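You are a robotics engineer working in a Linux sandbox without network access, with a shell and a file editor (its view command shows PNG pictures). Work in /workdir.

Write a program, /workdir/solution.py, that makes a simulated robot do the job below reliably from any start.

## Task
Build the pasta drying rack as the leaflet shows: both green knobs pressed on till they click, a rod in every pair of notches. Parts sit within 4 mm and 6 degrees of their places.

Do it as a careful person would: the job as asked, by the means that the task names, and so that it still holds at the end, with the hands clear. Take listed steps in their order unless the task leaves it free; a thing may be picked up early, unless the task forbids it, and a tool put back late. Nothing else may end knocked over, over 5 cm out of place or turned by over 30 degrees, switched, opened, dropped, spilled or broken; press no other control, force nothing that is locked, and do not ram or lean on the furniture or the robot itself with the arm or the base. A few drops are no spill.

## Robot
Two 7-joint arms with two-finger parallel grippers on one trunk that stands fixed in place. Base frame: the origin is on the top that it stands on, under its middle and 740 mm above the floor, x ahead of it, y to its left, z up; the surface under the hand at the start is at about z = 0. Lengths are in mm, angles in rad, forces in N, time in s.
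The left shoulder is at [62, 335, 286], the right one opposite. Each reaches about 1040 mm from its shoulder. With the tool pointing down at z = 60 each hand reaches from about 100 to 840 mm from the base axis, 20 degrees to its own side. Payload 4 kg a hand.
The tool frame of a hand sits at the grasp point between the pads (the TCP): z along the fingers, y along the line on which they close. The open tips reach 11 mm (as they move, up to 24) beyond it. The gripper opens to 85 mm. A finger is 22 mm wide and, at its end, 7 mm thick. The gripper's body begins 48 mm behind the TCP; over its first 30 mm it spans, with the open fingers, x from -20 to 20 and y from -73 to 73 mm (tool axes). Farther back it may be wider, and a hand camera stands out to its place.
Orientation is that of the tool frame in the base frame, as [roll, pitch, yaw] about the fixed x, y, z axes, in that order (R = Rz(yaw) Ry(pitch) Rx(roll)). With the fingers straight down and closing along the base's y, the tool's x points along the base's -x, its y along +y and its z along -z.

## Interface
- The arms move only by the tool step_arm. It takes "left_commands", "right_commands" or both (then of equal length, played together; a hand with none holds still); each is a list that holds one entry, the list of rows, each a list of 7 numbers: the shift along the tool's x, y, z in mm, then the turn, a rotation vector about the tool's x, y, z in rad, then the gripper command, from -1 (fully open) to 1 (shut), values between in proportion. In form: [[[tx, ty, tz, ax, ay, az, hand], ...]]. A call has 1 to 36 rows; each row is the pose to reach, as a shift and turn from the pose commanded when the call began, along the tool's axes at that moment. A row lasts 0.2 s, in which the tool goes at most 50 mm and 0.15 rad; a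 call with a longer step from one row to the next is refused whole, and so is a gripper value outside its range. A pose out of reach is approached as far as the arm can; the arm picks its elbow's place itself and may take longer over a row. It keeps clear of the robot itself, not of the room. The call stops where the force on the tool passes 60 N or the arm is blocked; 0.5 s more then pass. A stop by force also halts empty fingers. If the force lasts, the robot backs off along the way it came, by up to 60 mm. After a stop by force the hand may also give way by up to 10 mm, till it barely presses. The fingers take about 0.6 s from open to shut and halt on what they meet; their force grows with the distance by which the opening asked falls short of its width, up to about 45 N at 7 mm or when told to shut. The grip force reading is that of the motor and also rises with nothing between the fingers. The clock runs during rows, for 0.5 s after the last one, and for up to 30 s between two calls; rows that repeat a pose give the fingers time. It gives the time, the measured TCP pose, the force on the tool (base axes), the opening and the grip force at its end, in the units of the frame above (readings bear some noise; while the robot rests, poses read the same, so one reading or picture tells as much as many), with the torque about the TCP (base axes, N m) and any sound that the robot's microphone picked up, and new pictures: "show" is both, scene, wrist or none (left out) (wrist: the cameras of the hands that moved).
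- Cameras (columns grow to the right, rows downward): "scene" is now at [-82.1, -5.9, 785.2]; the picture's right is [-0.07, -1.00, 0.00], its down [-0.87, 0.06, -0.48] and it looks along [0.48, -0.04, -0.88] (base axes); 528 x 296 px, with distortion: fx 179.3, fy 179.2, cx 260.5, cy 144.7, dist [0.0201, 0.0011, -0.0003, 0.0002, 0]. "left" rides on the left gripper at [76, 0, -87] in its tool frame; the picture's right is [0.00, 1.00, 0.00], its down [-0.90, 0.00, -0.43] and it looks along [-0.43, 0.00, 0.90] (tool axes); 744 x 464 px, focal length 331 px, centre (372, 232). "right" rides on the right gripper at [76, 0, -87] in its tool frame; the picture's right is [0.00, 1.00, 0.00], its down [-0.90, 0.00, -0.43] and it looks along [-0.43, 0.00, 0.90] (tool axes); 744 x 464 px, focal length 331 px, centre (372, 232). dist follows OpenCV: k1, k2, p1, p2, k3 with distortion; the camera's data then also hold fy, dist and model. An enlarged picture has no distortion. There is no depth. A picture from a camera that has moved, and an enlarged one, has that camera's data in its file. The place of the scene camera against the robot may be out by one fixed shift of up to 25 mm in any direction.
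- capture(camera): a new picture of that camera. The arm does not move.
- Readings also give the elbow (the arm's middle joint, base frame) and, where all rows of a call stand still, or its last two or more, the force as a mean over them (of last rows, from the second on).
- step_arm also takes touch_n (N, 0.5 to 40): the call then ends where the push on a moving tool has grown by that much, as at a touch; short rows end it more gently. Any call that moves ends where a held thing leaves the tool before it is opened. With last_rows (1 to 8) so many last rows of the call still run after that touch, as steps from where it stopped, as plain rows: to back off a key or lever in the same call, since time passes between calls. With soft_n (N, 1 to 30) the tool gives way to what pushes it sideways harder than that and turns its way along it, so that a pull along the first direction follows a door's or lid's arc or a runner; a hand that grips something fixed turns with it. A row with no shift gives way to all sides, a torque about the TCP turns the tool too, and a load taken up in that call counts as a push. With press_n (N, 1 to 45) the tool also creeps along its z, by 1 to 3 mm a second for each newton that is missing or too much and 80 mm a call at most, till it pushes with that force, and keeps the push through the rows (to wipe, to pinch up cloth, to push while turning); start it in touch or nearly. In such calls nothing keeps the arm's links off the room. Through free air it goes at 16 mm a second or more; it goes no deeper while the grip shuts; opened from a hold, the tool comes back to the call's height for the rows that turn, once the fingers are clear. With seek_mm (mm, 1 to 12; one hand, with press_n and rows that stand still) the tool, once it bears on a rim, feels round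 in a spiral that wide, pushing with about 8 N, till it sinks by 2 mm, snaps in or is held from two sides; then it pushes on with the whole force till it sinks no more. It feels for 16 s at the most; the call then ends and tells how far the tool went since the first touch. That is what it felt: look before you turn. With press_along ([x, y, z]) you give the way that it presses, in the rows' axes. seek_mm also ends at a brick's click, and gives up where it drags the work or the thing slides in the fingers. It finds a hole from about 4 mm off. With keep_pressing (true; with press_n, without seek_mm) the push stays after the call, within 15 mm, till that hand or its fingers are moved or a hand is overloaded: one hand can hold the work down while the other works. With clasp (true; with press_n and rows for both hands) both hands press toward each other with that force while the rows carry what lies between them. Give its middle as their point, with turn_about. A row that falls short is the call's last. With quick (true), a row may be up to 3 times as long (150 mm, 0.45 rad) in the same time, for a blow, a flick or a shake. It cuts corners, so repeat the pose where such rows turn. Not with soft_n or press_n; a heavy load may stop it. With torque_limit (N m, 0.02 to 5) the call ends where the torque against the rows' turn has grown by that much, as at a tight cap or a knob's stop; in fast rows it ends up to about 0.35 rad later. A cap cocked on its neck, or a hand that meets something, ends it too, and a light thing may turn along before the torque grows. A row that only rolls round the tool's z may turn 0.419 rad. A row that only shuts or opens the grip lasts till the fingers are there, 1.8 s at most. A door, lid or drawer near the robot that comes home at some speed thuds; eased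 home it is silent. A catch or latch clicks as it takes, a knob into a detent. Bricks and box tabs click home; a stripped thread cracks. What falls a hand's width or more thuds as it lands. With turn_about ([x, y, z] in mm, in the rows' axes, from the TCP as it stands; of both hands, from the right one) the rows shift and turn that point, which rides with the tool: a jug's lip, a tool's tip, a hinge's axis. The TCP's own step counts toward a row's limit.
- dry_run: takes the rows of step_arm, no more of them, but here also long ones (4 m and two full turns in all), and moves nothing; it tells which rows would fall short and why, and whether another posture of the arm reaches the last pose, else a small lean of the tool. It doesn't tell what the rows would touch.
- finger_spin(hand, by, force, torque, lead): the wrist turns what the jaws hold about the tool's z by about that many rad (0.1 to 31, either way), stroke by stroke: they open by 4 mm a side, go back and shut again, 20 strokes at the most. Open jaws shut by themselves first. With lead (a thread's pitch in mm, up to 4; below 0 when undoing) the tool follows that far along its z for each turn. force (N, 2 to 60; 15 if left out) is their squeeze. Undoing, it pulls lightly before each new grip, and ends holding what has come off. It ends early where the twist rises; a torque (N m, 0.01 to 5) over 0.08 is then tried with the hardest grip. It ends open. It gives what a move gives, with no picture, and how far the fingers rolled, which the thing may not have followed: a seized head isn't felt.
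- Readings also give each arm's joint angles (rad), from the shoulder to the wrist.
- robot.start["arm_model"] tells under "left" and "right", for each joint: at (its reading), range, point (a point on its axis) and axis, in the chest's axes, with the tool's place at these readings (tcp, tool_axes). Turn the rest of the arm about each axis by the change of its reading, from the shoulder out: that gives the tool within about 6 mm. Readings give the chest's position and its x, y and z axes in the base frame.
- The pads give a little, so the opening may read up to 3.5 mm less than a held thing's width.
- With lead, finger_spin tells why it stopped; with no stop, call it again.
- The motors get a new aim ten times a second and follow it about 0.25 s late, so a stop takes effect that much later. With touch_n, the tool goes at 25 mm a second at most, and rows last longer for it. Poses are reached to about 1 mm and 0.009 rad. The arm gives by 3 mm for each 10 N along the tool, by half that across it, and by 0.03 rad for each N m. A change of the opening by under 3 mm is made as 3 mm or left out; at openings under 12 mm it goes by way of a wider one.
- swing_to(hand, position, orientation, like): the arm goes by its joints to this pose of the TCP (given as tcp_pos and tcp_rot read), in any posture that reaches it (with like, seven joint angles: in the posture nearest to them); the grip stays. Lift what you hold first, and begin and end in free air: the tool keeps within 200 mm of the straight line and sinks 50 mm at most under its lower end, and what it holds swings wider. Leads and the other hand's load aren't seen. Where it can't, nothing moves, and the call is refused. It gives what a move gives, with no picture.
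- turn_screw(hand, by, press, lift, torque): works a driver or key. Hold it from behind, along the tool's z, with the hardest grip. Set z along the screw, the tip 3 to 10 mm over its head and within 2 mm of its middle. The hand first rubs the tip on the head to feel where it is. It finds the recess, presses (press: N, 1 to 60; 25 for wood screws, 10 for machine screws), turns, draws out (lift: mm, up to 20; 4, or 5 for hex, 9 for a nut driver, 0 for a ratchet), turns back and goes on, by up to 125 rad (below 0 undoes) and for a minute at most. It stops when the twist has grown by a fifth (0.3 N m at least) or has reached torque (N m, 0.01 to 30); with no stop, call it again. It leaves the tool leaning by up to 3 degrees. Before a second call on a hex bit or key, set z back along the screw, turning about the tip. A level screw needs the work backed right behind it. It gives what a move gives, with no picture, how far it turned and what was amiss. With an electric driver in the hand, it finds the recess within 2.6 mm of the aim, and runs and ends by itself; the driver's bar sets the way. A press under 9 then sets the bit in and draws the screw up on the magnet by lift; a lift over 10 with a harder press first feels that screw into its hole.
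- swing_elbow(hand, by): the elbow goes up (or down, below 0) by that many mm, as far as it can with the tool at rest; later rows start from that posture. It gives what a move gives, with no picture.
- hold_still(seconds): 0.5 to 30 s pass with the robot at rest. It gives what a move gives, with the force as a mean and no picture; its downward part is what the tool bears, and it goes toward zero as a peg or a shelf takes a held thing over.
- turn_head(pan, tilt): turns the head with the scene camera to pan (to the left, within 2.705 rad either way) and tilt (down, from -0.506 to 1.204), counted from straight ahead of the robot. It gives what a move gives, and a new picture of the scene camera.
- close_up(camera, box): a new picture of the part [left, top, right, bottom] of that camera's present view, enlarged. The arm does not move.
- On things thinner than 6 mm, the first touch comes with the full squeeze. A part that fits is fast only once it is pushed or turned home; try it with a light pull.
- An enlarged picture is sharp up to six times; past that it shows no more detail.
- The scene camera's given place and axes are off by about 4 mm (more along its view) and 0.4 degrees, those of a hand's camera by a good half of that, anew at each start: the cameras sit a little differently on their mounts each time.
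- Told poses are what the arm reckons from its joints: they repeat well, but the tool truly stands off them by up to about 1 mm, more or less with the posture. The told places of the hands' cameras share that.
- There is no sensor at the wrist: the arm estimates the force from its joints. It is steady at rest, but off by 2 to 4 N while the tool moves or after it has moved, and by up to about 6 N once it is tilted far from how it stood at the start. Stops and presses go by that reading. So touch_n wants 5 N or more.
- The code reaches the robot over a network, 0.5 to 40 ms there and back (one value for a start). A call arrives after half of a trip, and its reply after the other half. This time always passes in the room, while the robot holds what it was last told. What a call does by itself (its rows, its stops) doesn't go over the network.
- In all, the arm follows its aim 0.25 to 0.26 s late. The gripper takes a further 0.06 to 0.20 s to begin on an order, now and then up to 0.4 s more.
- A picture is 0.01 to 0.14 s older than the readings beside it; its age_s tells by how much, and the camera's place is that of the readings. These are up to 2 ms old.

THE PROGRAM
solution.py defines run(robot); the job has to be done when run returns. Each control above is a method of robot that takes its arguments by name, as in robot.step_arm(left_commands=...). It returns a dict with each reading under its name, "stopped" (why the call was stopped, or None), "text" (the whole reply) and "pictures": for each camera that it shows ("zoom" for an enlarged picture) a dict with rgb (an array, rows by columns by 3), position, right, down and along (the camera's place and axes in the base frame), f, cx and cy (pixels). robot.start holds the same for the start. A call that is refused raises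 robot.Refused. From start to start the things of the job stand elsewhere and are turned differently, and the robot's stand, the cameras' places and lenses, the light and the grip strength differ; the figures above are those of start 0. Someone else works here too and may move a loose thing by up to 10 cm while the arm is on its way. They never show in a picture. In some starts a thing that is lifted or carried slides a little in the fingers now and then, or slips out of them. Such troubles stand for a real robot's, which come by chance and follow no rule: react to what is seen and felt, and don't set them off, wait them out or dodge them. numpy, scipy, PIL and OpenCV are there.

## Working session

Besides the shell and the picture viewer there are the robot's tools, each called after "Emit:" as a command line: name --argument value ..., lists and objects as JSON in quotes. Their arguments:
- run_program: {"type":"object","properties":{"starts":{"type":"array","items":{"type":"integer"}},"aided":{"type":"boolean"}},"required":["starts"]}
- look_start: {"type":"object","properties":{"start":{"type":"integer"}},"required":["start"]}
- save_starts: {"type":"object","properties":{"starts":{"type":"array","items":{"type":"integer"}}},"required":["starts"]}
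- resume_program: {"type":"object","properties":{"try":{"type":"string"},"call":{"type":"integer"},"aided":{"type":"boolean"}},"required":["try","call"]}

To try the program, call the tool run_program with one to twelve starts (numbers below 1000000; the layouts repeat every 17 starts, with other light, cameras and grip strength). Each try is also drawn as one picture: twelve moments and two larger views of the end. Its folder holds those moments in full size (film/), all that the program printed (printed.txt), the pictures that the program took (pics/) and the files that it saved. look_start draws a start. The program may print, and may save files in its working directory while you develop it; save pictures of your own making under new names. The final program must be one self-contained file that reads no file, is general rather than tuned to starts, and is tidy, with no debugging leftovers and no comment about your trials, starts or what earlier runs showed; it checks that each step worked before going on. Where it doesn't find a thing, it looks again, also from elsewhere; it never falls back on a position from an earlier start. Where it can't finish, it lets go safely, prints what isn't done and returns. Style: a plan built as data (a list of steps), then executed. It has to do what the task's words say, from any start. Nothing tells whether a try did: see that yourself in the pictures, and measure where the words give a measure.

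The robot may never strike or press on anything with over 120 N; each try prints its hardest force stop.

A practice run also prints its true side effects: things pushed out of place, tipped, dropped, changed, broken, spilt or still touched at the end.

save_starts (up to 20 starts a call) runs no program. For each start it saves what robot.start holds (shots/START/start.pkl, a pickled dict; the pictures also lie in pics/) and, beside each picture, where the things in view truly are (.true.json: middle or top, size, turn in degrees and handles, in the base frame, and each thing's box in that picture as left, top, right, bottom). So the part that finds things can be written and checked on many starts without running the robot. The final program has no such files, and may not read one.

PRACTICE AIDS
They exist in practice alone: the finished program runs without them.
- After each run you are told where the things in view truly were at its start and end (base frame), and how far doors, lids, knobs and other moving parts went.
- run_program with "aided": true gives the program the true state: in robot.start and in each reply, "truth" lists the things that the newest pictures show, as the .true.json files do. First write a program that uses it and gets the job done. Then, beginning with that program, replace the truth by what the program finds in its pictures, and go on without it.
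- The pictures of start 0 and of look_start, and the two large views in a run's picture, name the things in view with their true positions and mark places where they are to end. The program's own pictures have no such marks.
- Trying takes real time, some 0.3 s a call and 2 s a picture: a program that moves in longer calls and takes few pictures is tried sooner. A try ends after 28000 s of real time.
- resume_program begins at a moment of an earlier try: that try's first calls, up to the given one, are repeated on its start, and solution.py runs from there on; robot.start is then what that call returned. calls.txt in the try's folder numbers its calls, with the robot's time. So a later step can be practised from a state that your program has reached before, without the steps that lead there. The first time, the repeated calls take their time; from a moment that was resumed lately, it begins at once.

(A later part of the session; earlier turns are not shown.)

```bash
cd /workdir && cat src/j_builder.py src/z_run.py
```

```text
# ----------------------------------------------------------------------------
# Choosing how to take a part and where to put it
# ----------------------------------------------------------------------------

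HOVER = 95.0


def displaced(tool, offset):
    """The tool pose moved level toward its camera's side, aside and up."""
    aside = unit(tool[:3, 1] * [1, 1, 0])
    return shift(*np.dot(offset, [np.cross(Z, aside), aside, Z])) @ tool


def way_in(tool, kind, aside):
    """The tool's path to a grasp: a look from aside, the way in along the fingers, and the lift."""
    inward = [tool @ shift(z=-back) for back in np.linspace(HOVER, 0, 5)]
    return [tool @ shift(0, aside, -HOVER - 10), *inward, shift(z=HANDLING[kind].lift) @ tool]


def lesser_rests(hand):
    """Ways to let go of the held part however it hangs in the fingers, those that let it fall least first."""
    def fall(tool):
        part = Thing(hand.held.kind, tool @ hand.grip)
        return part.middle[2] - min(part.bottom, lowest(carried(tool[None], hand_spheres(hand.width)))[0])

    tools = sorted((TOOL_DOWN @ spin(Y, lean) for lean in np.linspace(-0.9, 0.9, 13)), key=fall)
    return [(pose(turn=(tool @ hand.grip)[:3, :3]), None) for tool in tools]


@dataclass
class Choice:
    """A way to take a thing: the tool's path, the posture at its start, and the rest if it is only to be set down."""
    cost: float
    hand: Hand
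    thing: Thing
    grasp: Grasp
    path: np.ndarray = None
    joints: np.ndarray = None
    rest: tuple = None


def feasible(choices, most=None):
    """The choices that can be carried out (or the first so many of them), the cheapest first."""
    return sorted(itertools.islice((choice for choice in choices if np.isfinite(choice.cost)), most), key=lambda choice: choice.cost)


class Planner(Workshop):
    """Finds grasps and places that the hands can reach without touching anything."""

    def __init__(self, robot):
        super().__init__(robot)
        self.setbacks = 0

    def cheapest(self, cost):
        """The index of the least cost. After setbacks chance has a say, so that the same thing isn't tried again."""
        cost = cost + self.setbacks * self.random.uniform(0, 1, len(cost))
        return int(cost.argmin()), float(cost.min())

    def first_to_take(self, kind):
        """The loose parts of a kind; only those that lie on the rack, if any do, as they may be in the way."""
        parts = self.loose(kind)
        return [part for part in parts if clearance(carried(part.pose[None], part_spheres(part.shape)), self.built.values()) < 3] or parts

    def way_to_take(self, hand, thing, grasp):
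        """The best way for this hand to take the thing by this grasp."""
        tools = [thing.pose @ twin @ grasp.tool for twin in HANDLING[thing.kind].symmetries]
        paths = np.array([way_in(tool, thing.kind, aside) for tool in tools for aside in (-50, 50)
                          if tool[2, 2] < -0.5 and abs(tool[2, 1]) < 0.55])
        if not len(paths):
            return Choice(np.inf, hand, thing, grasp)
        cost, joints = self.rate(hand, paths, grasp.opening, [thing], min(thing.bottom, BOARD_TOP))
        best, least = self.cheapest(cost)
        return Choice(least + grasp.cost, hand, thing, grasp, paths[best], joints[best])

    def way_to_fit(self, hand, step, part, grasp, grip):
        """The best way to bring a part, so gripped, to its seat: cost, the part's turn there, path and first posture."""
        handling, goal = HANDLING[step.kind], step.goal(self.built)
        ways = [(rank, twin, [far, handling.near_look, (0, 0, handling.entry), (0, 0, 0)])
                for rank, far in enumerate(handling.far_looks) for twin in handling.symmetries if twin[2, 2] > 0]
        paths = np.array([[displaced(goal @ twin @ inverse(grip), offset) for offset in offsets] for _, twin, offsets in ways])
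        cost, joints = self.rate(hand, paths, grasp.release, [part], 0)
        room = clearance(carried(paths[:, 0] @ grip, part_spheres(part.shape)), self.obstacles(part), self.stands)
        best, least = self.cheapest(np.where(room > 3, cost + 2 * ramp(-room, -20, 0) + [way[0] for way in ways], np.inf))
        return least, ways[best][1], paths[best], joints[best]

    def free_spots(self, near):
        """Places of bare table, away from everything, the best first."""
        spots = np.array([(x, y, 20.0, 0.0) for x in range(120, 500, 35) for y in range(-630, 631, 35)])
        bare = self.bareness(spots)
        room = clearance(spots[:, None], self.things, self.stands)
        worth = 250 * bare + 3 * np.minimum(room, 110) - 0.25 * np.linalg.norm(spots[:, :2] - near[:2], axis=1)
        worth[(room < 45) | (bare < -0.3)] = -np.inf
        chosen = []
        while len(chosen) < 16 and np.isfinite(worth.max()):
            chosen.append(spots[worth.argmax(), :2])
            worth[np.linalg.norm(spots[:, :2] - chosen[-1], axis=1) < 60] = -np.inf
        return chosen

    def way_to_set_down(self, hand, part, grasp, grip, rest, spots):
        """The best way to set a part, so gripped, down to rest: cost, its pose there and the posture above."""
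        turn, next_grasp = rest
        twin = min(HANDLING[part.kind].symmetries, key=lambda twin: np.round((turn @ twin @ inverse(grip))[2, 2], 4))
        tool = turn @ twin @ inverse(grip)
        if tool[2, 2] > -0.55 or abs(tool[2, 1]) > 0.25 or not spots:
            return np.inf, None, None
        places = np.array([Rest(part.kind, turn).placed(*spot, 0, k * np.pi / 6) for spot in spots for k in range(12)])
        raised = max(1.5 - lowest(carried(places[:1] @ twin @ inverse(grip), hand_spheres(grasp.width)))[0], 0)
        tools = shift(z=raised) @ places @ twin @ inverse(grip)
        cost, joints = self.rate(hand, np.stack([shift(z=60) @ tools, tools, tools @ shift(z=-60)], axis=1), grasp.release, [part], -5)
        if next_grasp:
            onward = np.array([way_in(place @ next_grasp.tool, part.kind, 0) for place in places])
            cost += np.min([self.rate(taker, onward, next_grasp.opening, [part], -5)[0] for taker in self.hands], axis=0)
            cost += raised / 4 if raised < 14 else np.inf
        spheres = carried(places, part_spheres(part.shape))
        cost += 3 * (1 - self.bareness(spheres).min(axis=1)) + np.linspace(0, 2, len(cost))
        best, least = self.cheapest(np.where(clearance(spheres, self.obstacles(part), self.stands) > 35, cost, np.inf))
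        return least, shift(z=raised) @ places[best] @ twin, joints[best]

    def choose(self, step, things):
        """The best way to take one of the things to its seat or, if there is none, to a better place on the table."""
        handling = HANDLING[step.kind]
        fitting = {(hand, grasp): self.way_to_fit(hand, step, things[0], grasp, inverse(grasp.tool))[0]
                   for hand in self.hands for grasp in handling.grasps if grasp.final}
        if not np.isfinite(min(fitting.values())):
            raise Trouble(f"the seat of {step.name} can't be reached")
        takes = feasible(self.way_to_take(*way) for way in itertools.product(self.hands, things, handling.grasps))
        choices = feasible(replace(take, cost=take.cost + fitting.get((take.hand, take.grasp), np.inf)) for take in takes)
        spots = self.free_spots(takes[0].thing.middle) if takes and not choices else []
        for rest in handling.rests:
            costs = (self.way_to_set_down(take.hand, take.thing, take.grasp, inverse(take.grasp.tool), rest, spots)[0] for take in takes)
            choices = choices or feasible((replace(take, cost=take.cost + cost, rest=rest) for take, cost in zip(takes, costs)), 4)
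        if not choices:
            raise Trouble(f"no {step.kind} can be taken")
        DEBUG('choice', choices[0])
        return choices[0]


# ----------------------------------------------------------------------------
# Picking up, turning over and putting in place
# ----------------------------------------------------------------------------

NUDGES = [(0, 0), (0, 0), (0, 0), (1, 0), (-1, 0), (0, 1), (0, -1)]
MATE_SLACK = {"base": [3, 3, 0.4, 0.001, 0.001, 0.02], "post": [0.7, 0.7, 0.7, 0.02, 0.02, 0.03],
              "arm": [3, 3, 0.7, 0.015, 0.02, 0.04]}


class Builder(Planner):
    """Carries out steps of the plan."""

    def __init__(self, robot):
        super().__init__(robot)
        self.clicked = set()

    def is_done(self, step):
        if step.name not in self.built:
            self.clicked.discard(step.name)
        return step.name in (self.clicked if step.clicks else self.built)

    def examine(self, choice):
        """Looks at a thing from the two places above it and corrects its pose."""
        hand, thing, views = choice.hand, choice.thing, []
        self.park(self.other(hand))
        hand.opening = choice.grasp.opening
        for k in (0, 1):
            self.travel(hand, choice.path[k], None if k else choice.joints, list(choice.path[k + 1:]))
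            views += self.look(hand, *([] if thing.is_long else [thing.middle]), margin=30)
        starts = [(1.0, thing)]
        for rest in (rest for rest in RESTS if rest.kind == thing.kind):
            turned = (Thing(thing.kind, rest.placed(*thing.middle[:2], thing.bottom, thing.heading + h)) for h in rest.headings)
            starts += [(rest.odds, start) for start in turned if start.is_lying == thing.is_lying]
        results = []
        for odds, start in starts:
            result = fit_resting(start, views, self.around(thing), span=18)
            results.append((odds * result.evidence, result))
            if result.good and result.support > 0.93:
                break
        result = max(results, key=lambda item: item[0])[1]
        DEBUG('fit', 'examine ' + thing.kind, result, thing, views, self.around(thing))
        if not result.good:
            self.doubted.append(thing)
            raise Trouble(f"the {thing.kind} isn't where it was")
        thing.pose = result.pose

    def approach(self, step, things):
        """Chooses one of the things and brings a hand over it."""
        if not things:
            raise Trouble(f"no {step.kind} is seen")
        for _ in range(3):
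            choice = self.choose(step, things)
            self.examine(choice)
            again = self.way_to_take(choice.hand, choice.thing, choice.grasp)
            if np.isfinite(again.cost):
                self.travel(choice.hand, again.path[1], again.joints, list(again.path[2:]))
                return replace(again, rest=choice.rest)
        raise Trouble(f"the {step.kind} can't be reached")

    def seize(self, choice):
        """Goes down to the thing, shuts the fingers on it and sees how it sits in them."""
        hand, part, tool = choice.hand, choice.thing, choice.path[-2]
        hand.move(tool @ shift(z=-42), speed=25)
        if hand.go(tool, touch_n=9):
            if gap(hand.pose, tool)[0] > 5:
                raise Trouble("the fingers met something")
            hand.go(shift(z=1.5) @ hand.aim)
        hand.set_opening(0)
        hand.held, hand.grasp = part, choice.grasp
        hand.grip = shift(*(inverse(hand.pose) @ tool)[:3, 3] * [1, 0, 1]) @ inverse(choice.grasp.tool)
        try:
            if not -4 < hand.width - choice.grasp.width < 3:
                raise Trouble(f"the {part.kind} wasn't caught")
            self.measure_grip(hand, self.look(hand, *([] if part.is_long else [part.middle])))
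        except Trouble:
            self.let_go(hand)
            raise

    def check_hold(self, hand):
        """Raises if the part has left the fingers."""
        if hand.held and hand.width < 4:
            self.things.remove(hand.held)
            hand.held = None
            raise Trouble("the part has slipped out")

    def measure_grip(self, hand, views):
        """Corrects where the part sits in the fingers: it may have slid or swivelled between the pads."""
        self.check_hold(hand)
        part, tool = hand.held, views[0].tool
        part.pose, pads = tool @ hand.grip, tool @ shift(z=12)
        roll = 0.004 if part.is_long else 0.03
        swivels = [spin(Y, angle) for angle in (0, -0.13, 0.13, -0.28, 0.28, -0.45, 0.45, -0.65, 0.65)]
        swivels += [] if part.is_long else [spin(X, -0.15), spin(X, 0.15)]
        fits = [fit_sliding(part, views, [3, 0.7, 3, roll, 0.04, 0.006], 5, frame=pads, span=12)]
        for drop, swivel in itertools.product((0, 12), swivels):
            if strongest(fits).good and strongest(fits).support > 0.88:
                break
            start = Thing(part.kind, shift(z=-drop) @ pads @ swivel @ inverse(pads) @ part.pose)
            fits.append(fit_sliding(start, views, [6, 0.7, 6, roll, 0.08, 0.006], 9, frame=pads, span=60))
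        result = strongest(fits)
        DEBUG('fit', f'held {part.kind} ({len(fits)})', result, part, views, [], tool)
        if not result.good:
            raise Trouble(f"the {part.kind} isn't seen in the fingers")
        part.pose, hand.grip = result.pose, inverse(tool) @ result.pose
        for view in views:
            view.load = [Thing(part.kind, part.pose)]

    def measure_mates(self, step, views):
        for mate in (self.built[name] for name in step.mates):
            result = fit(mate.shape, mate.pose, views, MATE_SLACK[mate.kind], 6, self.around(mate), mate.pose)
            DEBUG('fit', 'mate ' + mate.kind, result, mate, views, self.around(mate))
            if result.good:
                mate.pose = result.pose
            elif result.length > 20:
                raise Trouble(f"the {mate.kind} isn't where it was")

    def sight(self, hand, step):
        """Brings the part over its seat, seeing both on the way. Returns its pose in the seat, or None if it has slid."""
        handling, grip, views = HANDLING[step.kind], hand.grip, []
        cost, twin, path, joints = self.way_to_fit(hand, step, hand.held, hand.grasp, grip)
        if not np.isfinite(cost):
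            raise Trouble("the seat can't be reached with this grip")
        for k in (0, 1):
            spot = path[k] @ grip @ inverse(hand.grip)
            self.travel(hand, spot, None if k else joints, list(path[k + 1:]))
            mouth = min(step.mouths(self.built), key=lambda point: np.linalg.norm(point - apply(spot, (60, 0, 40))))
            seen = self.look(hand, [mouth, mouth - 10 * Z], apply(hand.pose @ hand.grip, handling.marks), margin=18)
            self.measure_grip(hand, seen)
            views += seen
            distance, angle = gap(grip, hand.grip)
            if distance > 10 or angle > 0.1:
                return None
        self.measure_mates(step, views)
        return step.goal(self.built) @ twin

    def align(self, hand, place):
        """Brings the held part to a pose, correcting the tool's position till the readings agree."""
        hand.move(place @ inverse(hand.grip), speed=20, rest=1)
        for _ in range(3):
            error = (place - hand.pose @ hand.grip)[:2, 3]
            if np.abs(error).max() < 0.55:
                break
            hand.move(shift(*error) @ hand.aim, rest=1)

    def insert(self, hand, step):
        """Lowers the held part onto its mates, looking and trying again till it is home."""
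        handling = HANDLING[step.kind]
        for nudge in NUDGES:
            seat = self.sight(hand, step)
            if seat is None:
                continue
            seat = shift(*np.multiply(nudge, 0.8 * handling.play)) @ seat
            hand.move(shift(z=handling.near_look[2]) @ seat @ inverse(hand.grip), speed=25)
            self.align(hand, shift(z=handling.entry + 4) @ seat)
            above = hand.aim
            hand.go(shift(z=(handling.drop or -3) - handling.entry - 4) @ above, touch_n=handling.push)
            self.check_hold(hand)
            short = (hand.pose @ hand.grip - seat)[2, 3]
            DEBUG('insert', step, hand, seat, short)
            if short < handling.drop + min(handling.entry / 2, 6):
                return
            hand.move(shift(z=8) @ above, speed=12)
        raise Trouble(f"the {step.kind} doesn't go in")

    def press_home(self, hand, step):
        """Presses down, harder each time, till a click is heard."""
        for force in (18, 24, 32):
            if not hand.clicked:
                hand.press(force)
        if hand.clicked:
            self.clicked.add(step.name)

    def let_go(self, hand):
        """Opens the fingers and draws them back along themselves."""
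        if hand.held:
            hand.held.pose, hand.held = hand.pose @ hand.grip, None
        hand.set_opening(hand.grasp.release)
        hand.move(hand.aim @ shift(z=-60), speed=15)

    def set_down(self, hand, rests):
        """Sets the held part down on the bare table, in the first of these ways that can be reached."""
        part, spots = hand.held, self.free_spots(hand.pose[:3, 3])
        self.park(self.other(hand))
        for rest in rests:
            cost, place, joints = self.way_to_set_down(hand, part, hand.grasp, hand.grip, rest, spots)
            if np.isfinite(cost):
                break
        else:
            raise Trouble("there is no place to set the part down")
        self.travel(hand, shift(z=60) @ place @ inverse(hand.grip), joints, [place @ inverse(hand.grip)])
        with suppress(Trouble):
            self.measure_grip(hand, self.look(hand, apply(hand.pose @ hand.grip, HANDLING[part.kind].marks), margin=18))
        DEBUG('setdown', hand, place)
        if hand.held is None:
            raise Trouble("the part has slipped out")
        hand.go(shift(z=30) @ place @ inverse(hand.grip), speed=20)
        hand.go(shift(z=-34) @ hand.aim, touch_n=6)
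        self.check_hold(hand)
        self.let_go(hand)
        part.pose = shift(z=-Thing(part.kind, place).bottom) @ place

    def put_away(self, hand):
        """Frees a hand of what it holds, in the best way that is left."""
        if hand.held:
            self.set_down(hand, HANDLING[hand.held.kind].rests + lesser_rests(hand))

    def confirm(self, hand, step, part):
        """Looks whether the part that was let go sits in its place; if it is off, it counts as loose."""
        hand.go(hand.aim @ shift(z=-25))
        self.built.pop(step.name, None)
        views = self.look(hand, *([] if part.is_long else [part.middle]), margin=20)
        if not self.inspect(step, part, views, self.around(part), 0.65):
            raise Trouble(f"{step.name} isn't seen in its place")

    def carry_out(self, step):
        """One go at a step. It may only leave a part lying better for the next go."""
        for hand in self.hands:
            self.put_away(hand)
        in_place = self.built.get(step.name)
        choice = self.approach(step, [in_place] if in_place else self.first_to_take(step.kind))
        hand, part = choice.hand, choice.thing
        self.seize(choice)
        hand.clicked = False
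        if not in_place:
            hand.move(choice.path[-1] @ inverse(choice.path[-2]) @ hand.aim, speed=14)
            if choice.rest:
                self.set_down(hand, [choice.rest])
                return
            self.insert(hand, step)
        if step.clicks:
            self.press_home(hand, step)
        self.let_go(hand)
        self.confirm(hand, step, part)

    def back_off(self):
        """After a setback: takes the hands away from whatever they are at, and sets down what they hold."""
        for hand in self.hands:
            hand.wait()
            hand.aim = hand.pose
            with suppress(Trouble):
                self.check_hold(hand)
            if hand.pose[2, 3] < 360:
                hand.go(shift(z=60) @ hand.aim if hand.held else hand.aim @ shift(z=-60), touch_n=15)
            with suppress(Trouble):
                self.put_away(hand)

    def leave(self):
        """Ends with the hands empty and clear. A part for which no place is found is lowered till it rests on something."""
        self.back_off()
        for hand in self.hands:
            with suppress(Trouble):
                if hand.held:
                    hand.go(shift(z=-hand.pose[2, 3]) @ hand.aim, touch_n=6)
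                    self.let_go(hand)
                self.park(hand)
# ----------------------------------------------------------------------------
# The job
# ----------------------------------------------------------------------------

MOST_GOES, MOST_SURVEYS = 8, 16


def work(builder):
    """Carries out the plan. Everything is surveyed at first, after each setback, and at the end as a check."""
    goes, tuned = dict.fromkeys((step.name for step in PLAN), 0), False
    for _ in range(MOST_SURVEYS):
        try:
            builder.survey()
            if not tuned:
                builder.tune_cameras()
                tuned = True
            if all(map(builder.is_done, PLAN)):
                return
            for step in itertools.filterfalse(builder.is_done, PLAN):
                while not builder.is_done(step):
                    if goes[step.name] == MOST_GOES:
                        return
                    goes[step.name] += 1
                    DEBUG('step', step, builder)
                    builder.carry_out(step)
                builder.setbacks = 0
        except Trouble as trouble:
            print(f"Setback: {trouble}.")
            DEBUG('trouble', trouble, builder)
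            builder.setbacks += 1
            builder.back_off()


def run(robot):
    builder = Builder(robot)
    work(builder)
    builder.leave()
    left = [step.name for step in PLAN if not builder.is_done(step)]
    print("Not done: " + ", ".join(left) + "." if left else "The rack is built.")
```

```bash
cd /workdir && cat src/c_kinematics.py src/f_hand.py src/g_motion.py
```

```text
# ----------------------------------------------------------------------------
# Arm kinematics
# ----------------------------------------------------------------------------

UPPER_ARM, FOREARM, WRIST_TO_TCP = 420.8, 314.4, 309.5


class Kinematics:
    """Forward and inverse kinematics of one arm, for many postures at once."""

    def __init__(self, model, chest):
        self.at = np.array(model["at"], float)
        self.low, self.high = np.array(model["range"], float).T
        self.points = apply(chest, model["point"])
        self.axes = unit(np.array(model["axis"]) @ chest[:3, :3].T)
        tool_axes = Rotation.from_matrix(np.array(model["tool_axes"]).T).as_matrix()
        self.tool = chest @ pose(model["tcp"], tool_axes)
        self.cross = np.array([np.cross(np.eye(3), axis) for axis in self.axes])
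        _, points, axes = self.forward(np.zeros((1, 7)))
        self.shoulder = np.r_[points[0, 0, :2], points[0, 1, 2]]
        self.sign = np.sign(axes[0].sum(axis=1))

    def forward(self, joints):
        """The tool poses and each joint's point and axis."""
        count = len(joints)
        turn, move = np.tile(np.eye(3), (count, 1, 1)), np.zeros((count, 3))
        points, axes = np.empty((count, 7, 3)), np.empty((count, 7, 3))
        for j, cross in enumerate(self.cross):
            points[:, j] = turn @ self.points[j] + move
            axes[:, j] = turn @ self.axes[j]
            angle = (joints[:, j] - self.at[j])[:, None, None]
            turn = turn @ (np.eye(3) + np.sin(angle) * cross + (1 - np.cos(angle)) * (cross @ cross))
            move = points[:, j] - turn @ self.points[j]
        tools = np.tile(np.eye(4), (count, 1, 1))
        tools[:, :3, :3] = turn @ self.tool[:3, :3]
        tools[:, :3, 3] = turn @ self.tool[:3, 3] + move
        return tools, points, axes

    def polish(self, targets, joints, rounds=6):
        """The nearest postures that reach the targets, and whether they do."""
        joints = np.array(joints, float)
        for index in range(rounds + 1):
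            tools, points, axes = self.forward(joints)
            twist = Rotation.from_matrix(targets[:, :3, :3] @ tools[:, :3, :3].transpose(0, 2, 1))
            error = np.c_[(targets[:, :3, 3] - tools[:, :3, 3]) / 300, twist.as_rotvec()]
            if index == rounds:
                return joints, np.linalg.norm(error, axis=1) < 0.003
            jac = np.concatenate([np.cross(axes, tools[:, None, :3, 3] - points) / 300, axes], axis=2)
            step = jac @ np.linalg.solve(jac.transpose(0, 2, 1) @ jac + 3e-4 * np.eye(6), error[..., None])
            joints += np.clip(step[..., 0], -0.35, 0.35)

    def guess(self, targets, swivel):
        """Elbow-up postures of the idealised arm, the elbow swung by swivel about the shoulder-wrist line."""
        reach = targets[:, :3, 3] - WRIST_TO_TCP * targets[:, :3, 2] - self.shoulder
        length = np.linalg.norm(reach, axis=1, keepdims=True)
        along = reach / length
        up = unit(Z - along * along[:, 2:])
        swivel = np.reshape(swivel, (-1, 1))
        out = np.cos(swivel) * up + np.sin(swivel) * np.cross(along, up)
        cosine = np.clip((UPPER_ARM**2 + length**2 - FOREARM**2) / (2 * UPPER_ARM * length), -1, 0.9999)
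        upper = cosine * along + np.sqrt(1 - cosine**2) * out
        fore = unit(reach - UPPER_ARM * upper)
        hinge = unit(np.cross(upper, fore))
        first = Rotation.from_matrix(np.stack([np.cross(hinge, upper), hinge, upper], axis=2))
        second = np.stack([np.cross(hinge, fore), hinge, fore], axis=1)
        last = second @ targets[:, :3, :3] @ np.diag([-1.0, -1.0, 1.0])
        bend = np.arccos(np.clip((upper * fore).sum(axis=1), -1, 1))
        return np.c_[self._ball(first.as_matrix(), True), bend, self._ball(last, False)] * self.sign

    @staticmethod
    def _ball(turn, untwisted_link):
        """z-y-z angles of a shoulder or wrist, on the branch that keeps the arm's links untwisted."""
        angles = np.c_[np.arctan2(turn[:, 1, 2], turn[:, 0, 2]), np.arccos(np.clip(turn[:, 2, 2], -1, 1)),
                       np.arctan2(turn[:, 2, 1], -turn[:, 2, 0])]
        flip = np.abs(angles[:, 2 if untwisted_link else 0]) > 2.2
        angles[flip] = angles[flip] * [1, -1, 1] + [np.pi, 0, np.pi]
        return wrap(angles)

    def slack(self, joints):
        """How far each posture is from its nearest joint limit or from the stretched arm."""
        room = np.minimum(joints - self.low, self.high - joints)
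        room[:, 3] = np.minimum(room[:, 3] * 1.5, joints[:, 3] - 0.35)
        return room.min(axis=1)

    def solve(self, targets, swivel):
        """Postures for the targets, and their slack (negative where there is none)."""
        joints, reached = self.polish(targets, self.guess(targets, swivel), rounds=4)
        return joints, np.where(reached, self.slack(joints), -1.0)
# ----------------------------------------------------------------------------
# One arm with its gripper and camera
# ----------------------------------------------------------------------------

FULL_OPENING = 85.0
GIVE = 0.3  # mm that the arm yields for each newton


class Hand:
    """Moves one arm in base-frame poses and takes pictures with its camera."""

    def __init__(self, robot, name, readings):
        self.robot, self.name, self.readings = robot, name, readings
        chest = pose(readings["chest position"], np.array(readings["chest axes"], float).T)
        self.arm = Kinematics(readings["arm_model"][name], chest)
        self.side = np.sign(self.arm.shoulder[1])
        self.aim = self.pose
        self.opening = min(self.width, FULL_OPENING)
        self.camera = Camera(table_tint(readings["pictures"][name]["rgb"]))
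        self.held, self.grasp, self.grip = None, None, None
        self.clicked = False

    @property
    def pose(self):
        turn = Rotation.from_euler("xyz", self.readings[self.name + "_tcp_rot"]).as_matrix()
        return pose(self.readings[self.name + "_tcp_pos"], turn)

    @property
    def joints(self):
        return np.array(self.readings[self.name + "_joint angles"], float)

    @property
    def width(self):
        return float(self.readings[self.name + "_width"])

    @property
    def force(self):
        return np.array(self.readings[self.name + "_force"], float)

    def call(self, control, **arguments):
        try:
            return getattr(self.robot, control)(**arguments)
        except self.robot.Refused as refusal:
            raise Trouble(f"{control} was refused") from refusal

    def note(self, reply, aim=None):
        """Keeps the readings of a reply; returns why the call stopped, if it did."""
        self.readings.update({key: value for key, value in reply.items() if key != "pictures"})
        self.clicked |= any(line.startswith("heard") and ("snap" in line or "click" in line) for line in reply["text"].splitlines())
        DEBUG('reply', self, reply)
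        if aim is not None:
            distance, angle = gap(aim, self.pose)
            self.aim = self.pose if reply["stopped"] or distance > 2.5 or angle > 0.02 else aim
        return reply["stopped"]

    def is_at(self, target):
        distance, angle = gap(target, self.pose)
        return distance < 4 and angle < 0.03

    def row(self, target):
        change = inverse(self.aim) @ target
        return [*change[:3, 3].tolist(), *turn_of(change).tolist(), 1 - 2 * self.opening / FULL_OPENING]

    def play(self, rows, aim, **options):
        return self.note(self.call("step_arm", **{self.name + "_commands": [rows]}, **options), aim)

    def follow(self, poses, **options):
        """Moves through the poses, a row for each; returns why it stopped, if it did."""
        poses = list(poses)
        while poses:
            rows, last = [], self.aim
            while poses and len(rows) < 34 and gap(self.aim, last)[1] < 2.6:
                distance, angle = gap(last, poses[0])
                share = 1 / max(distance / 48, angle / 0.145, 1)
                last = poses.pop(0) if share == 1 else blend(last, poses[0], share)
                rows.append(self.row(last))
            stopped = self.play(rows, last, **options)
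            if stopped or not self.is_at(last):
                return stopped
        return None

    def go(self, target, speed=40.0, rest=0, **options):
        """A straight move, at speed mm a row; returns why it stopped, if it did."""
        distance, angle = gap(self.aim, target)
        count = int(max(distance / speed, angle / 0.12)) + 1
        return self.follow([blend(self.aim, target, k / count) for k in range(1, count + 1)] + [target] * rest, **options)

    def move(self, target, speed=40.0, rest=0):
        """A straight move that has to get there."""
        for _ in range(2):
            if self.go(target, speed, rest):
                break
            if self.is_at(target):
                return
        raise Trouble("a move fell short")

    def swing(self, target, joints):
        """A move by the joints, into the posture nearest to the given one."""
        angles = Rotation.from_matrix(target[:3, :3]).as_euler("xyz")
        reply = self.call("swing_to", hand=self.name, position=target[:3, 3].tolist(), orientation=angles.tolist(), like=joints.tolist())
        if self.note(reply, target):
            raise Trouble("a move was stopped")

    def can_reach(self, targets):
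        """The posture in which the arm, going on from its present one, reaches the last target; None if it can't."""
        joints = self.joints[None]
        for target in targets:
            joints, reached = self.arm.polish(target[None], joints, rounds=8)
            if not reached[0] or self.arm.slack(joints)[0] < 0.05:
                return None
        return joints[0]

    def set_opening(self, opening):
        self.opening = opening
        return self.go(self.aim, rest=2)

    def press(self, force):
        """Creeps down till it pushes with this force, then eases off."""
        self.play([self.row(self.aim)] * 8, None, press_n=force, press_along=(-self.aim[2, :3]).tolist())
        self.aim = self.pose
        self.go(shift(z=GIVE * max(self.force[2] - 4, 0)) @ self.aim)
        self.aim = self.pose

    def wait(self, seconds=0.5):
        self.note(self.call("hold_still", seconds=seconds))

    def look(self):
        """A picture taken at rest."""
        self.wait()
        return View(self.call("capture", camera=self.name)["pictures"][self.name], self.width, self.camera)

    def zoom(self, view, points, margin=8.0):
        """An enlarged picture of these points, with a margin in mm; None if they are out of the picture."""
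        points = np.atleast_2d(points)
        pixels = view.project(points)
        if not view.inside(pixels.mean(axis=0), -10):
            return None
        pad = margin * view.focal / view.depth(points).min()
        share = np.clip(((np.ptp(pixels, axis=0) + 2 * pad) / view.size).max(), 1 / 5, 0.8)
        half = view.size * share / 2
        centre = np.clip((pixels.min(axis=0) + pixels.max(axis=0)) / 2, half, view.size - half)
        box = np.r_[centre - half, centre + half]
        zoomed = View(self.call("close_up", camera=self.name, box=box.tolist())["pictures"]["zoom"], self.width, self.camera)
        zoomed.table = view.table + [0, 0, exposure_step(view, zoomed, box)]
        return zoomed
# ----------------------------------------------------------------------------
# Moving without touching anything
# ----------------------------------------------------------------------------

TRAVEL_MARGIN = 25.0
SWIVELS = np.array([0.0, -0.45, 0.45])
TRUNK = np.r_[np.linspace((0, 0, 0, 48), (0, 0, 180, 48), 7), np.linspace((-15, 0, 220, 48), (-82, 0, 785, 70), 10)]


def hand_spheres(width):
    """Spheres (x, y, z, radius) round the fingers, the gripper, its camera and the wrist, in the tool frame."""
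    half, tip = width / 2, fingertip(width)
    finger = np.concatenate(
        [np.linspace((x, half + 3.5, tip - 3.5, 3.5), (x, half + 3.5, tip - 35, 3.5), 5) for x in (-7.5, 0, 7.5)]
        + [np.linspace((x, half + 9.5, tip - 11, 5), (x, half + 9.5, tip - 41, 5), 4) for x in (-3.5, 3.5)]
        + [np.linspace((x, half + 20, tip - 51, 14), (x, 58, -76, 16), 4) for x in (-4, 4)]
        + [[(x, half + y, tip, 0) for x in (-11, 11) for y in (0, 7)], [(0, 14, -68, 21), (0, 34, -78, 22)]])
    body = np.concatenate([np.linspace((0, 0, -110, 42), (0, 0, -275, 48), 6), [(0, 0, -WRIST_TO_TCP, 60)],
                           [(-40, 0, -96, 21), (-40, 0, -112, 21), (58, 0, -104, 19), (76, 0, -99, 20), (88, 0, -101, 20)],
                           np.linspace((56, -28, -151, 26), (56, 28, -151, 26), 3)])
    return np.r_[finger, finger * [1, -1, 1, 1], body]


def part_spheres(shape):
    """Spheres along the longest axis of a part."""
    low, high = shape.bounds
    half = (high - low) / 2
    radius = np.linalg.norm(np.sort(half)[:2])
    along = np.eye(3)[half.argmax()] * max(half.max() - 0.6 * radius, 0)
    count = int(half.max() / 7) + 1
    return np.c_[np.linspace(low + half - along, low + half + along, count), np.full(count, radius)]


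def carried(tools, spheres):
    """The spheres, given in the tool frame, at each of the tool poses."""
    centres = spheres[:, :3] @ tools[:, :3, :3].transpose(0, 2, 1) + tools[:, None, :3, 3]
    return np.concatenate([centres, np.broadcast_to(spheres[:, 3:], (*centres.shape[:2], 1))], axis=2)


def link_spheres(points):
    """Spheres round the upper arm and the forearm, from each posture's joint points."""
    shoulder, elbow, wrist = (np.c_[points[:, j], np.full(len(points), r)] for j, r in ((1, 60), (3, 58), (5, 50)))
    return np.stack([*np.linspace(shoulder, elbow, 7)[2:], *np.linspace(elbow, wrist, 6)[1:-1]], axis=1)


def stand_spheres(hand):
    """Spheres round the fixed stand of an arm and its shoulder."""
    x, y, z = hand.arm.shoulder
    return np.r_[np.linspace((x, y, 0, 54), (x, y, z - 90, 54), 7), [(x, y, z - 15, 82), (x, y, z + 50, 75)]]


def clearance(spheres, things, balls=None):
    """For each set of spheres, its least distance from the things and from other spheres."""
    centres = spheres[..., :3].reshape(-1, 3)
    least = np.full(len(centres), np.inf)
    for thing in things:
        least = np.minimum(least, thing.shape.distance(apply(inverse(thing.pose), centres)))
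    if balls is not None:
        least = np.minimum(least, (cdist(centres, balls[:, :3]) - balls[:, 3]).min(axis=1))
    return (least.reshape(spheres.shape[:-1]) - spheres[..., 3]).min(axis=-1)


def lowest(spheres):
    return (spheres[..., 2] - spheres[..., 3]).min(axis=-1)


def cheapest_path(cost, free):
    """The nodes of the cheapest path from node 0 to node 1 whose legs are all free; None if none is found."""
    cleared = set()
    for _ in range(250):
        previous, path = dijkstra(cost, indices=1, return_predecessors=True)[1], [0]
        if previous[0] < 0:
            break
        while path[-1] != 1:
            path.append(previous[path[-1]])
        for leg in zip(path, path[1:]):
            if leg not in cleared and not free(*leg):
                cost[leg] = cost[leg[::-1]] = 0
                break
            cleared.add(leg)
        else:
            return path
    return None


class Arms:
    """Both arms among the things on the table."""

    def __init__(self, robot):
        readings = dict(robot.start)
        self.hands = [Hand(robot, name, readings) for name in HANDS]
        self.things = [Thing("unseen", np.eye(4)), Thing("wall", np.eye(4))]
        self.stands = np.concatenate([TRUNK] + [stand_spheres(hand) for hand in self.hands])
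        self.random = np.random.default_rng(0)

    def other(self, hand):
        return self.hands[hand is self.hands[0]]

    def obstacles(self, *ignored):
        return [thing for thing in self.things if thing not in ignored]

    def load(self, hand):
        """Spheres round the hand and what it holds, in the tool frame."""
        spheres = hand_spheres(hand.width if hand.held else hand.opening)
        return np.r_[spheres, carried(hand.grip[None], part_spheres(hand.held.shape))[0]] if hand.held else spheres

    def room(self, hand, joints):
        """How far the arm and its load are, in each posture, from the table, the things and the rest of the robot."""
        other, things = self.other(hand), self.obstacles(hand.held)
        tools, points, _ = other.arm.forward(other.joints[None])
        rest = np.r_[link_spheres(points)[0], carried(tools, self.load(other)[-16:])[0], carried(tools, np.array([[0, 0, -40, 80]]))[0]]
        tools, points, _ = hand.arm.forward(joints)
        load, links = carried(tools, self.load(hand)), link_spheres(points)
        front, upper_arm = load[:, -36:, None], links[:, None, :3]
        own = np.linalg.norm((front - upper_arm)[..., :3], axis=3) - (front + upper_arm)[..., 3]
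        return np.min([clearance(load, things, np.r_[rest, self.stands]), lowest(load) - BOARD_TOP, own.min(axis=(1, 2)),
                       clearance(links, things, np.r_[rest, TRUNK, stand_spheres(other)])], axis=0)

    def postures(self, hand, paths):
        """For each short path of tool poses: the best posture at its start, and a cost (infinite without one)."""
        count, length = paths.shape[:2]
        paths, swivels = np.repeat(paths, len(SWIVELS), axis=0), np.tile(SWIVELS, count)
        first, slack = hand.arm.solve(paths[:, 0], swivels)
        joints = first.copy()
        for k in range(length):
            alive = np.flatnonzero(slack > 0.06)
            if len(alive):
                joints[alive], reached = hand.arm.polish(paths[alive, k], joints[alive], rounds=4)
                links = link_spheres(hand.arm.forward(joints[alive])[1])
                free = clearance(links, self.obstacles(hand.held), np.r_[TRUNK, stand_spheres(self.other(hand))]) > 20
                slack[alive] = np.where(reached & free, np.minimum(slack[alive], hand.arm.slack(joints[alive])), -1)
        cost = np.where(slack > 0.06, 8 * np.maximum(0.35 - slack, 0) + 1.5 * np.abs(swivels), np.inf).reshape(count, -1)
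        best = cost.argmin(axis=1)
        return first.reshape(count, -1, 7)[np.arange(count), best], cost.min(axis=1)

    def between(self, hand, start, end, speed, turn_speed):
        """Postures on the line between two postures, so many mm and rad of the tool apart at most."""
        tools = hand.arm.forward(np.linspace(start, end, 9))[0]
        steps = np.array([gap(a, b) for a, b in zip(tools, tools[1:])]) / [speed, turn_speed]
        return np.linspace(start, end, int(8 * steps.max()) + 2)

    def detours(self, hand, ends):
        """Free postures above the line between the two ends and scattered round it, and the room that each has."""
        lifts = [(share, (0, 0, height)) for share in np.linspace(0, 1, 5) for height in range(50, 400, 60)]
        scattered = zip(self.random.uniform(-0.3, 1.3, 200).clip(0, 1), self.random.uniform((-170, -170, 0), (170, 170, 330), (200, 3)))
        shares, moves = (np.array(column) for column in zip(*lifts, *scattered))
        joints = ends[0] + shares[:, None] * (ends[1] - ends[0])
        tools = hand.arm.forward(joints)[0]
        tools[:, :3, 3] += moves
        tools[-100:, :3, :3] = Rotation.from_rotvec(self.random.normal(0, 0.2, (100, 3))).as_matrix() @ tools[-100:, :3, :3]
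        joints, reached = hand.arm.polish(tools, joints)
        room = self.room(hand, joints)
        usable = reached & (hand.arm.slack(joints) > 0.08) & (tools[:, 2, 3] < 620) & (room > TRAVEL_MARGIN)
        return joints[usable], room[usable]

    def route(self, hand, goal):
        """Postures that lead from the present one to the goal, clear of everything."""
        ends = np.array([hand.joints, goal])
        end_points, end_room = hand.arm.forward(ends)[0][:, :3, 3], self.room(hand, ends)
        allowed = np.minimum(0.7 * end_room, end_room - 3)

        def free(start, end):
            joints = self.between(hand, start, end, 15, 0.07)
            travelled = cdist(hand.arm.forward(joints)[0][:, :3, 3], end_points)
            wanted = np.minimum((allowed + gain * np.maximum(travelled - 15, 0)).min(axis=1), TRAVEL_MARGIN)
            return (self.room(hand, joints) >= wanted).all()

        for gain in (0.15, 0.15, 0.1, 0.1, 0.05, 0.05, 0.02):
            if free(*ends):
                return ends
            nodes, room = self.detours(hand, ends)
            nodes, tightness = np.r_[ends, nodes], 40 / np.r_[99, 99, np.minimum(room, 99)]
            points = hand.arm.forward(nodes)[0][:, :3, 3]
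            cost = (cdist(points, points) / 200 + cdist(nodes, nodes)) * (tightness + tightness[:, None]) + 0.8
            path = cheapest_path(cost, lambda a, b: free(nodes[a], nodes[b]))
            if path:
                return nodes[path]
        raise Trouble("there is no free way")

    def travel(self, hand, target, joints=None, onward=()):
        """Takes the tool to the target through free air, into a posture from which it can reach the onward poses."""
        if joints is None:
            (joints,), (cost,) = self.postures(hand, np.array([[target, *onward]]))
            if not np.isfinite(cost):
                raise Trouble("a pose is out of reach")
        distance, angle = gap(hand.pose, target)
        near = distance < 260 and angle < 0.6 and hand.can_reach([target, *onward]) is not None
        route = self.route(hand, hand.can_reach([target]) if near else joints)
        DEBUG('route', hand, route)
        for leg, (start, end) in enumerate(zip(route, route[1:]), 2):
            tools = hand.arm.forward(self.between(hand, start, end, 40, 0.125))[0]
            if leg == len(route):
                tools[-1] = target
            if hand.follow(tools[1:]):
                raise Trouble("the part has slipped out" if hand.held and hand.width < 4 else "a move was stopped")
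            if not hand.is_at(tools[-1]):
                hand.swing(tools[-1], end)
        if hand.can_reach(onward or [target]) is None:
            hand.swing(target, joints)

    def park(self, hand):
        """Takes a hand out of the other one's way."""
        spot = tool_down((130, 670 * hand.side, 400), 0.6 * hand.side)
        if not hand.is_at(spot):
            self.travel(hand, spot)

    def rate(self, hand, paths, opening, ignored, floor):
        """For each path of tool poses: a cost (infinite if the hand would touch or not reach), and its first posture."""
        spheres = carried(paths.reshape(-1, 4, 4), hand_spheres(opening))
        room = clearance(spheres, self.obstacles(*ignored), self.stands).reshape(len(paths), -1).min(axis=1)
        height = lowest(spheres).reshape(len(paths), -1).min(axis=1)
        free = (room > 0.5) & (height > floor + 0.8)
        cost, joints = np.full(len(paths), np.inf), np.zeros((len(paths), 7))
        if free.any():
            joints[free], cost[free] = self.postures(hand, paths[free])
        turning, slant = 0.12 * np.abs(joints - hand.joints)[:, 4:].max(axis=1), 7 * np.abs(paths[:, 0, 2, 1])
        return cost + 4 * ramp(-room, -14, 0) + 0.7 * (height < BOARD_TOP + 1) + turning + slant, joints
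```

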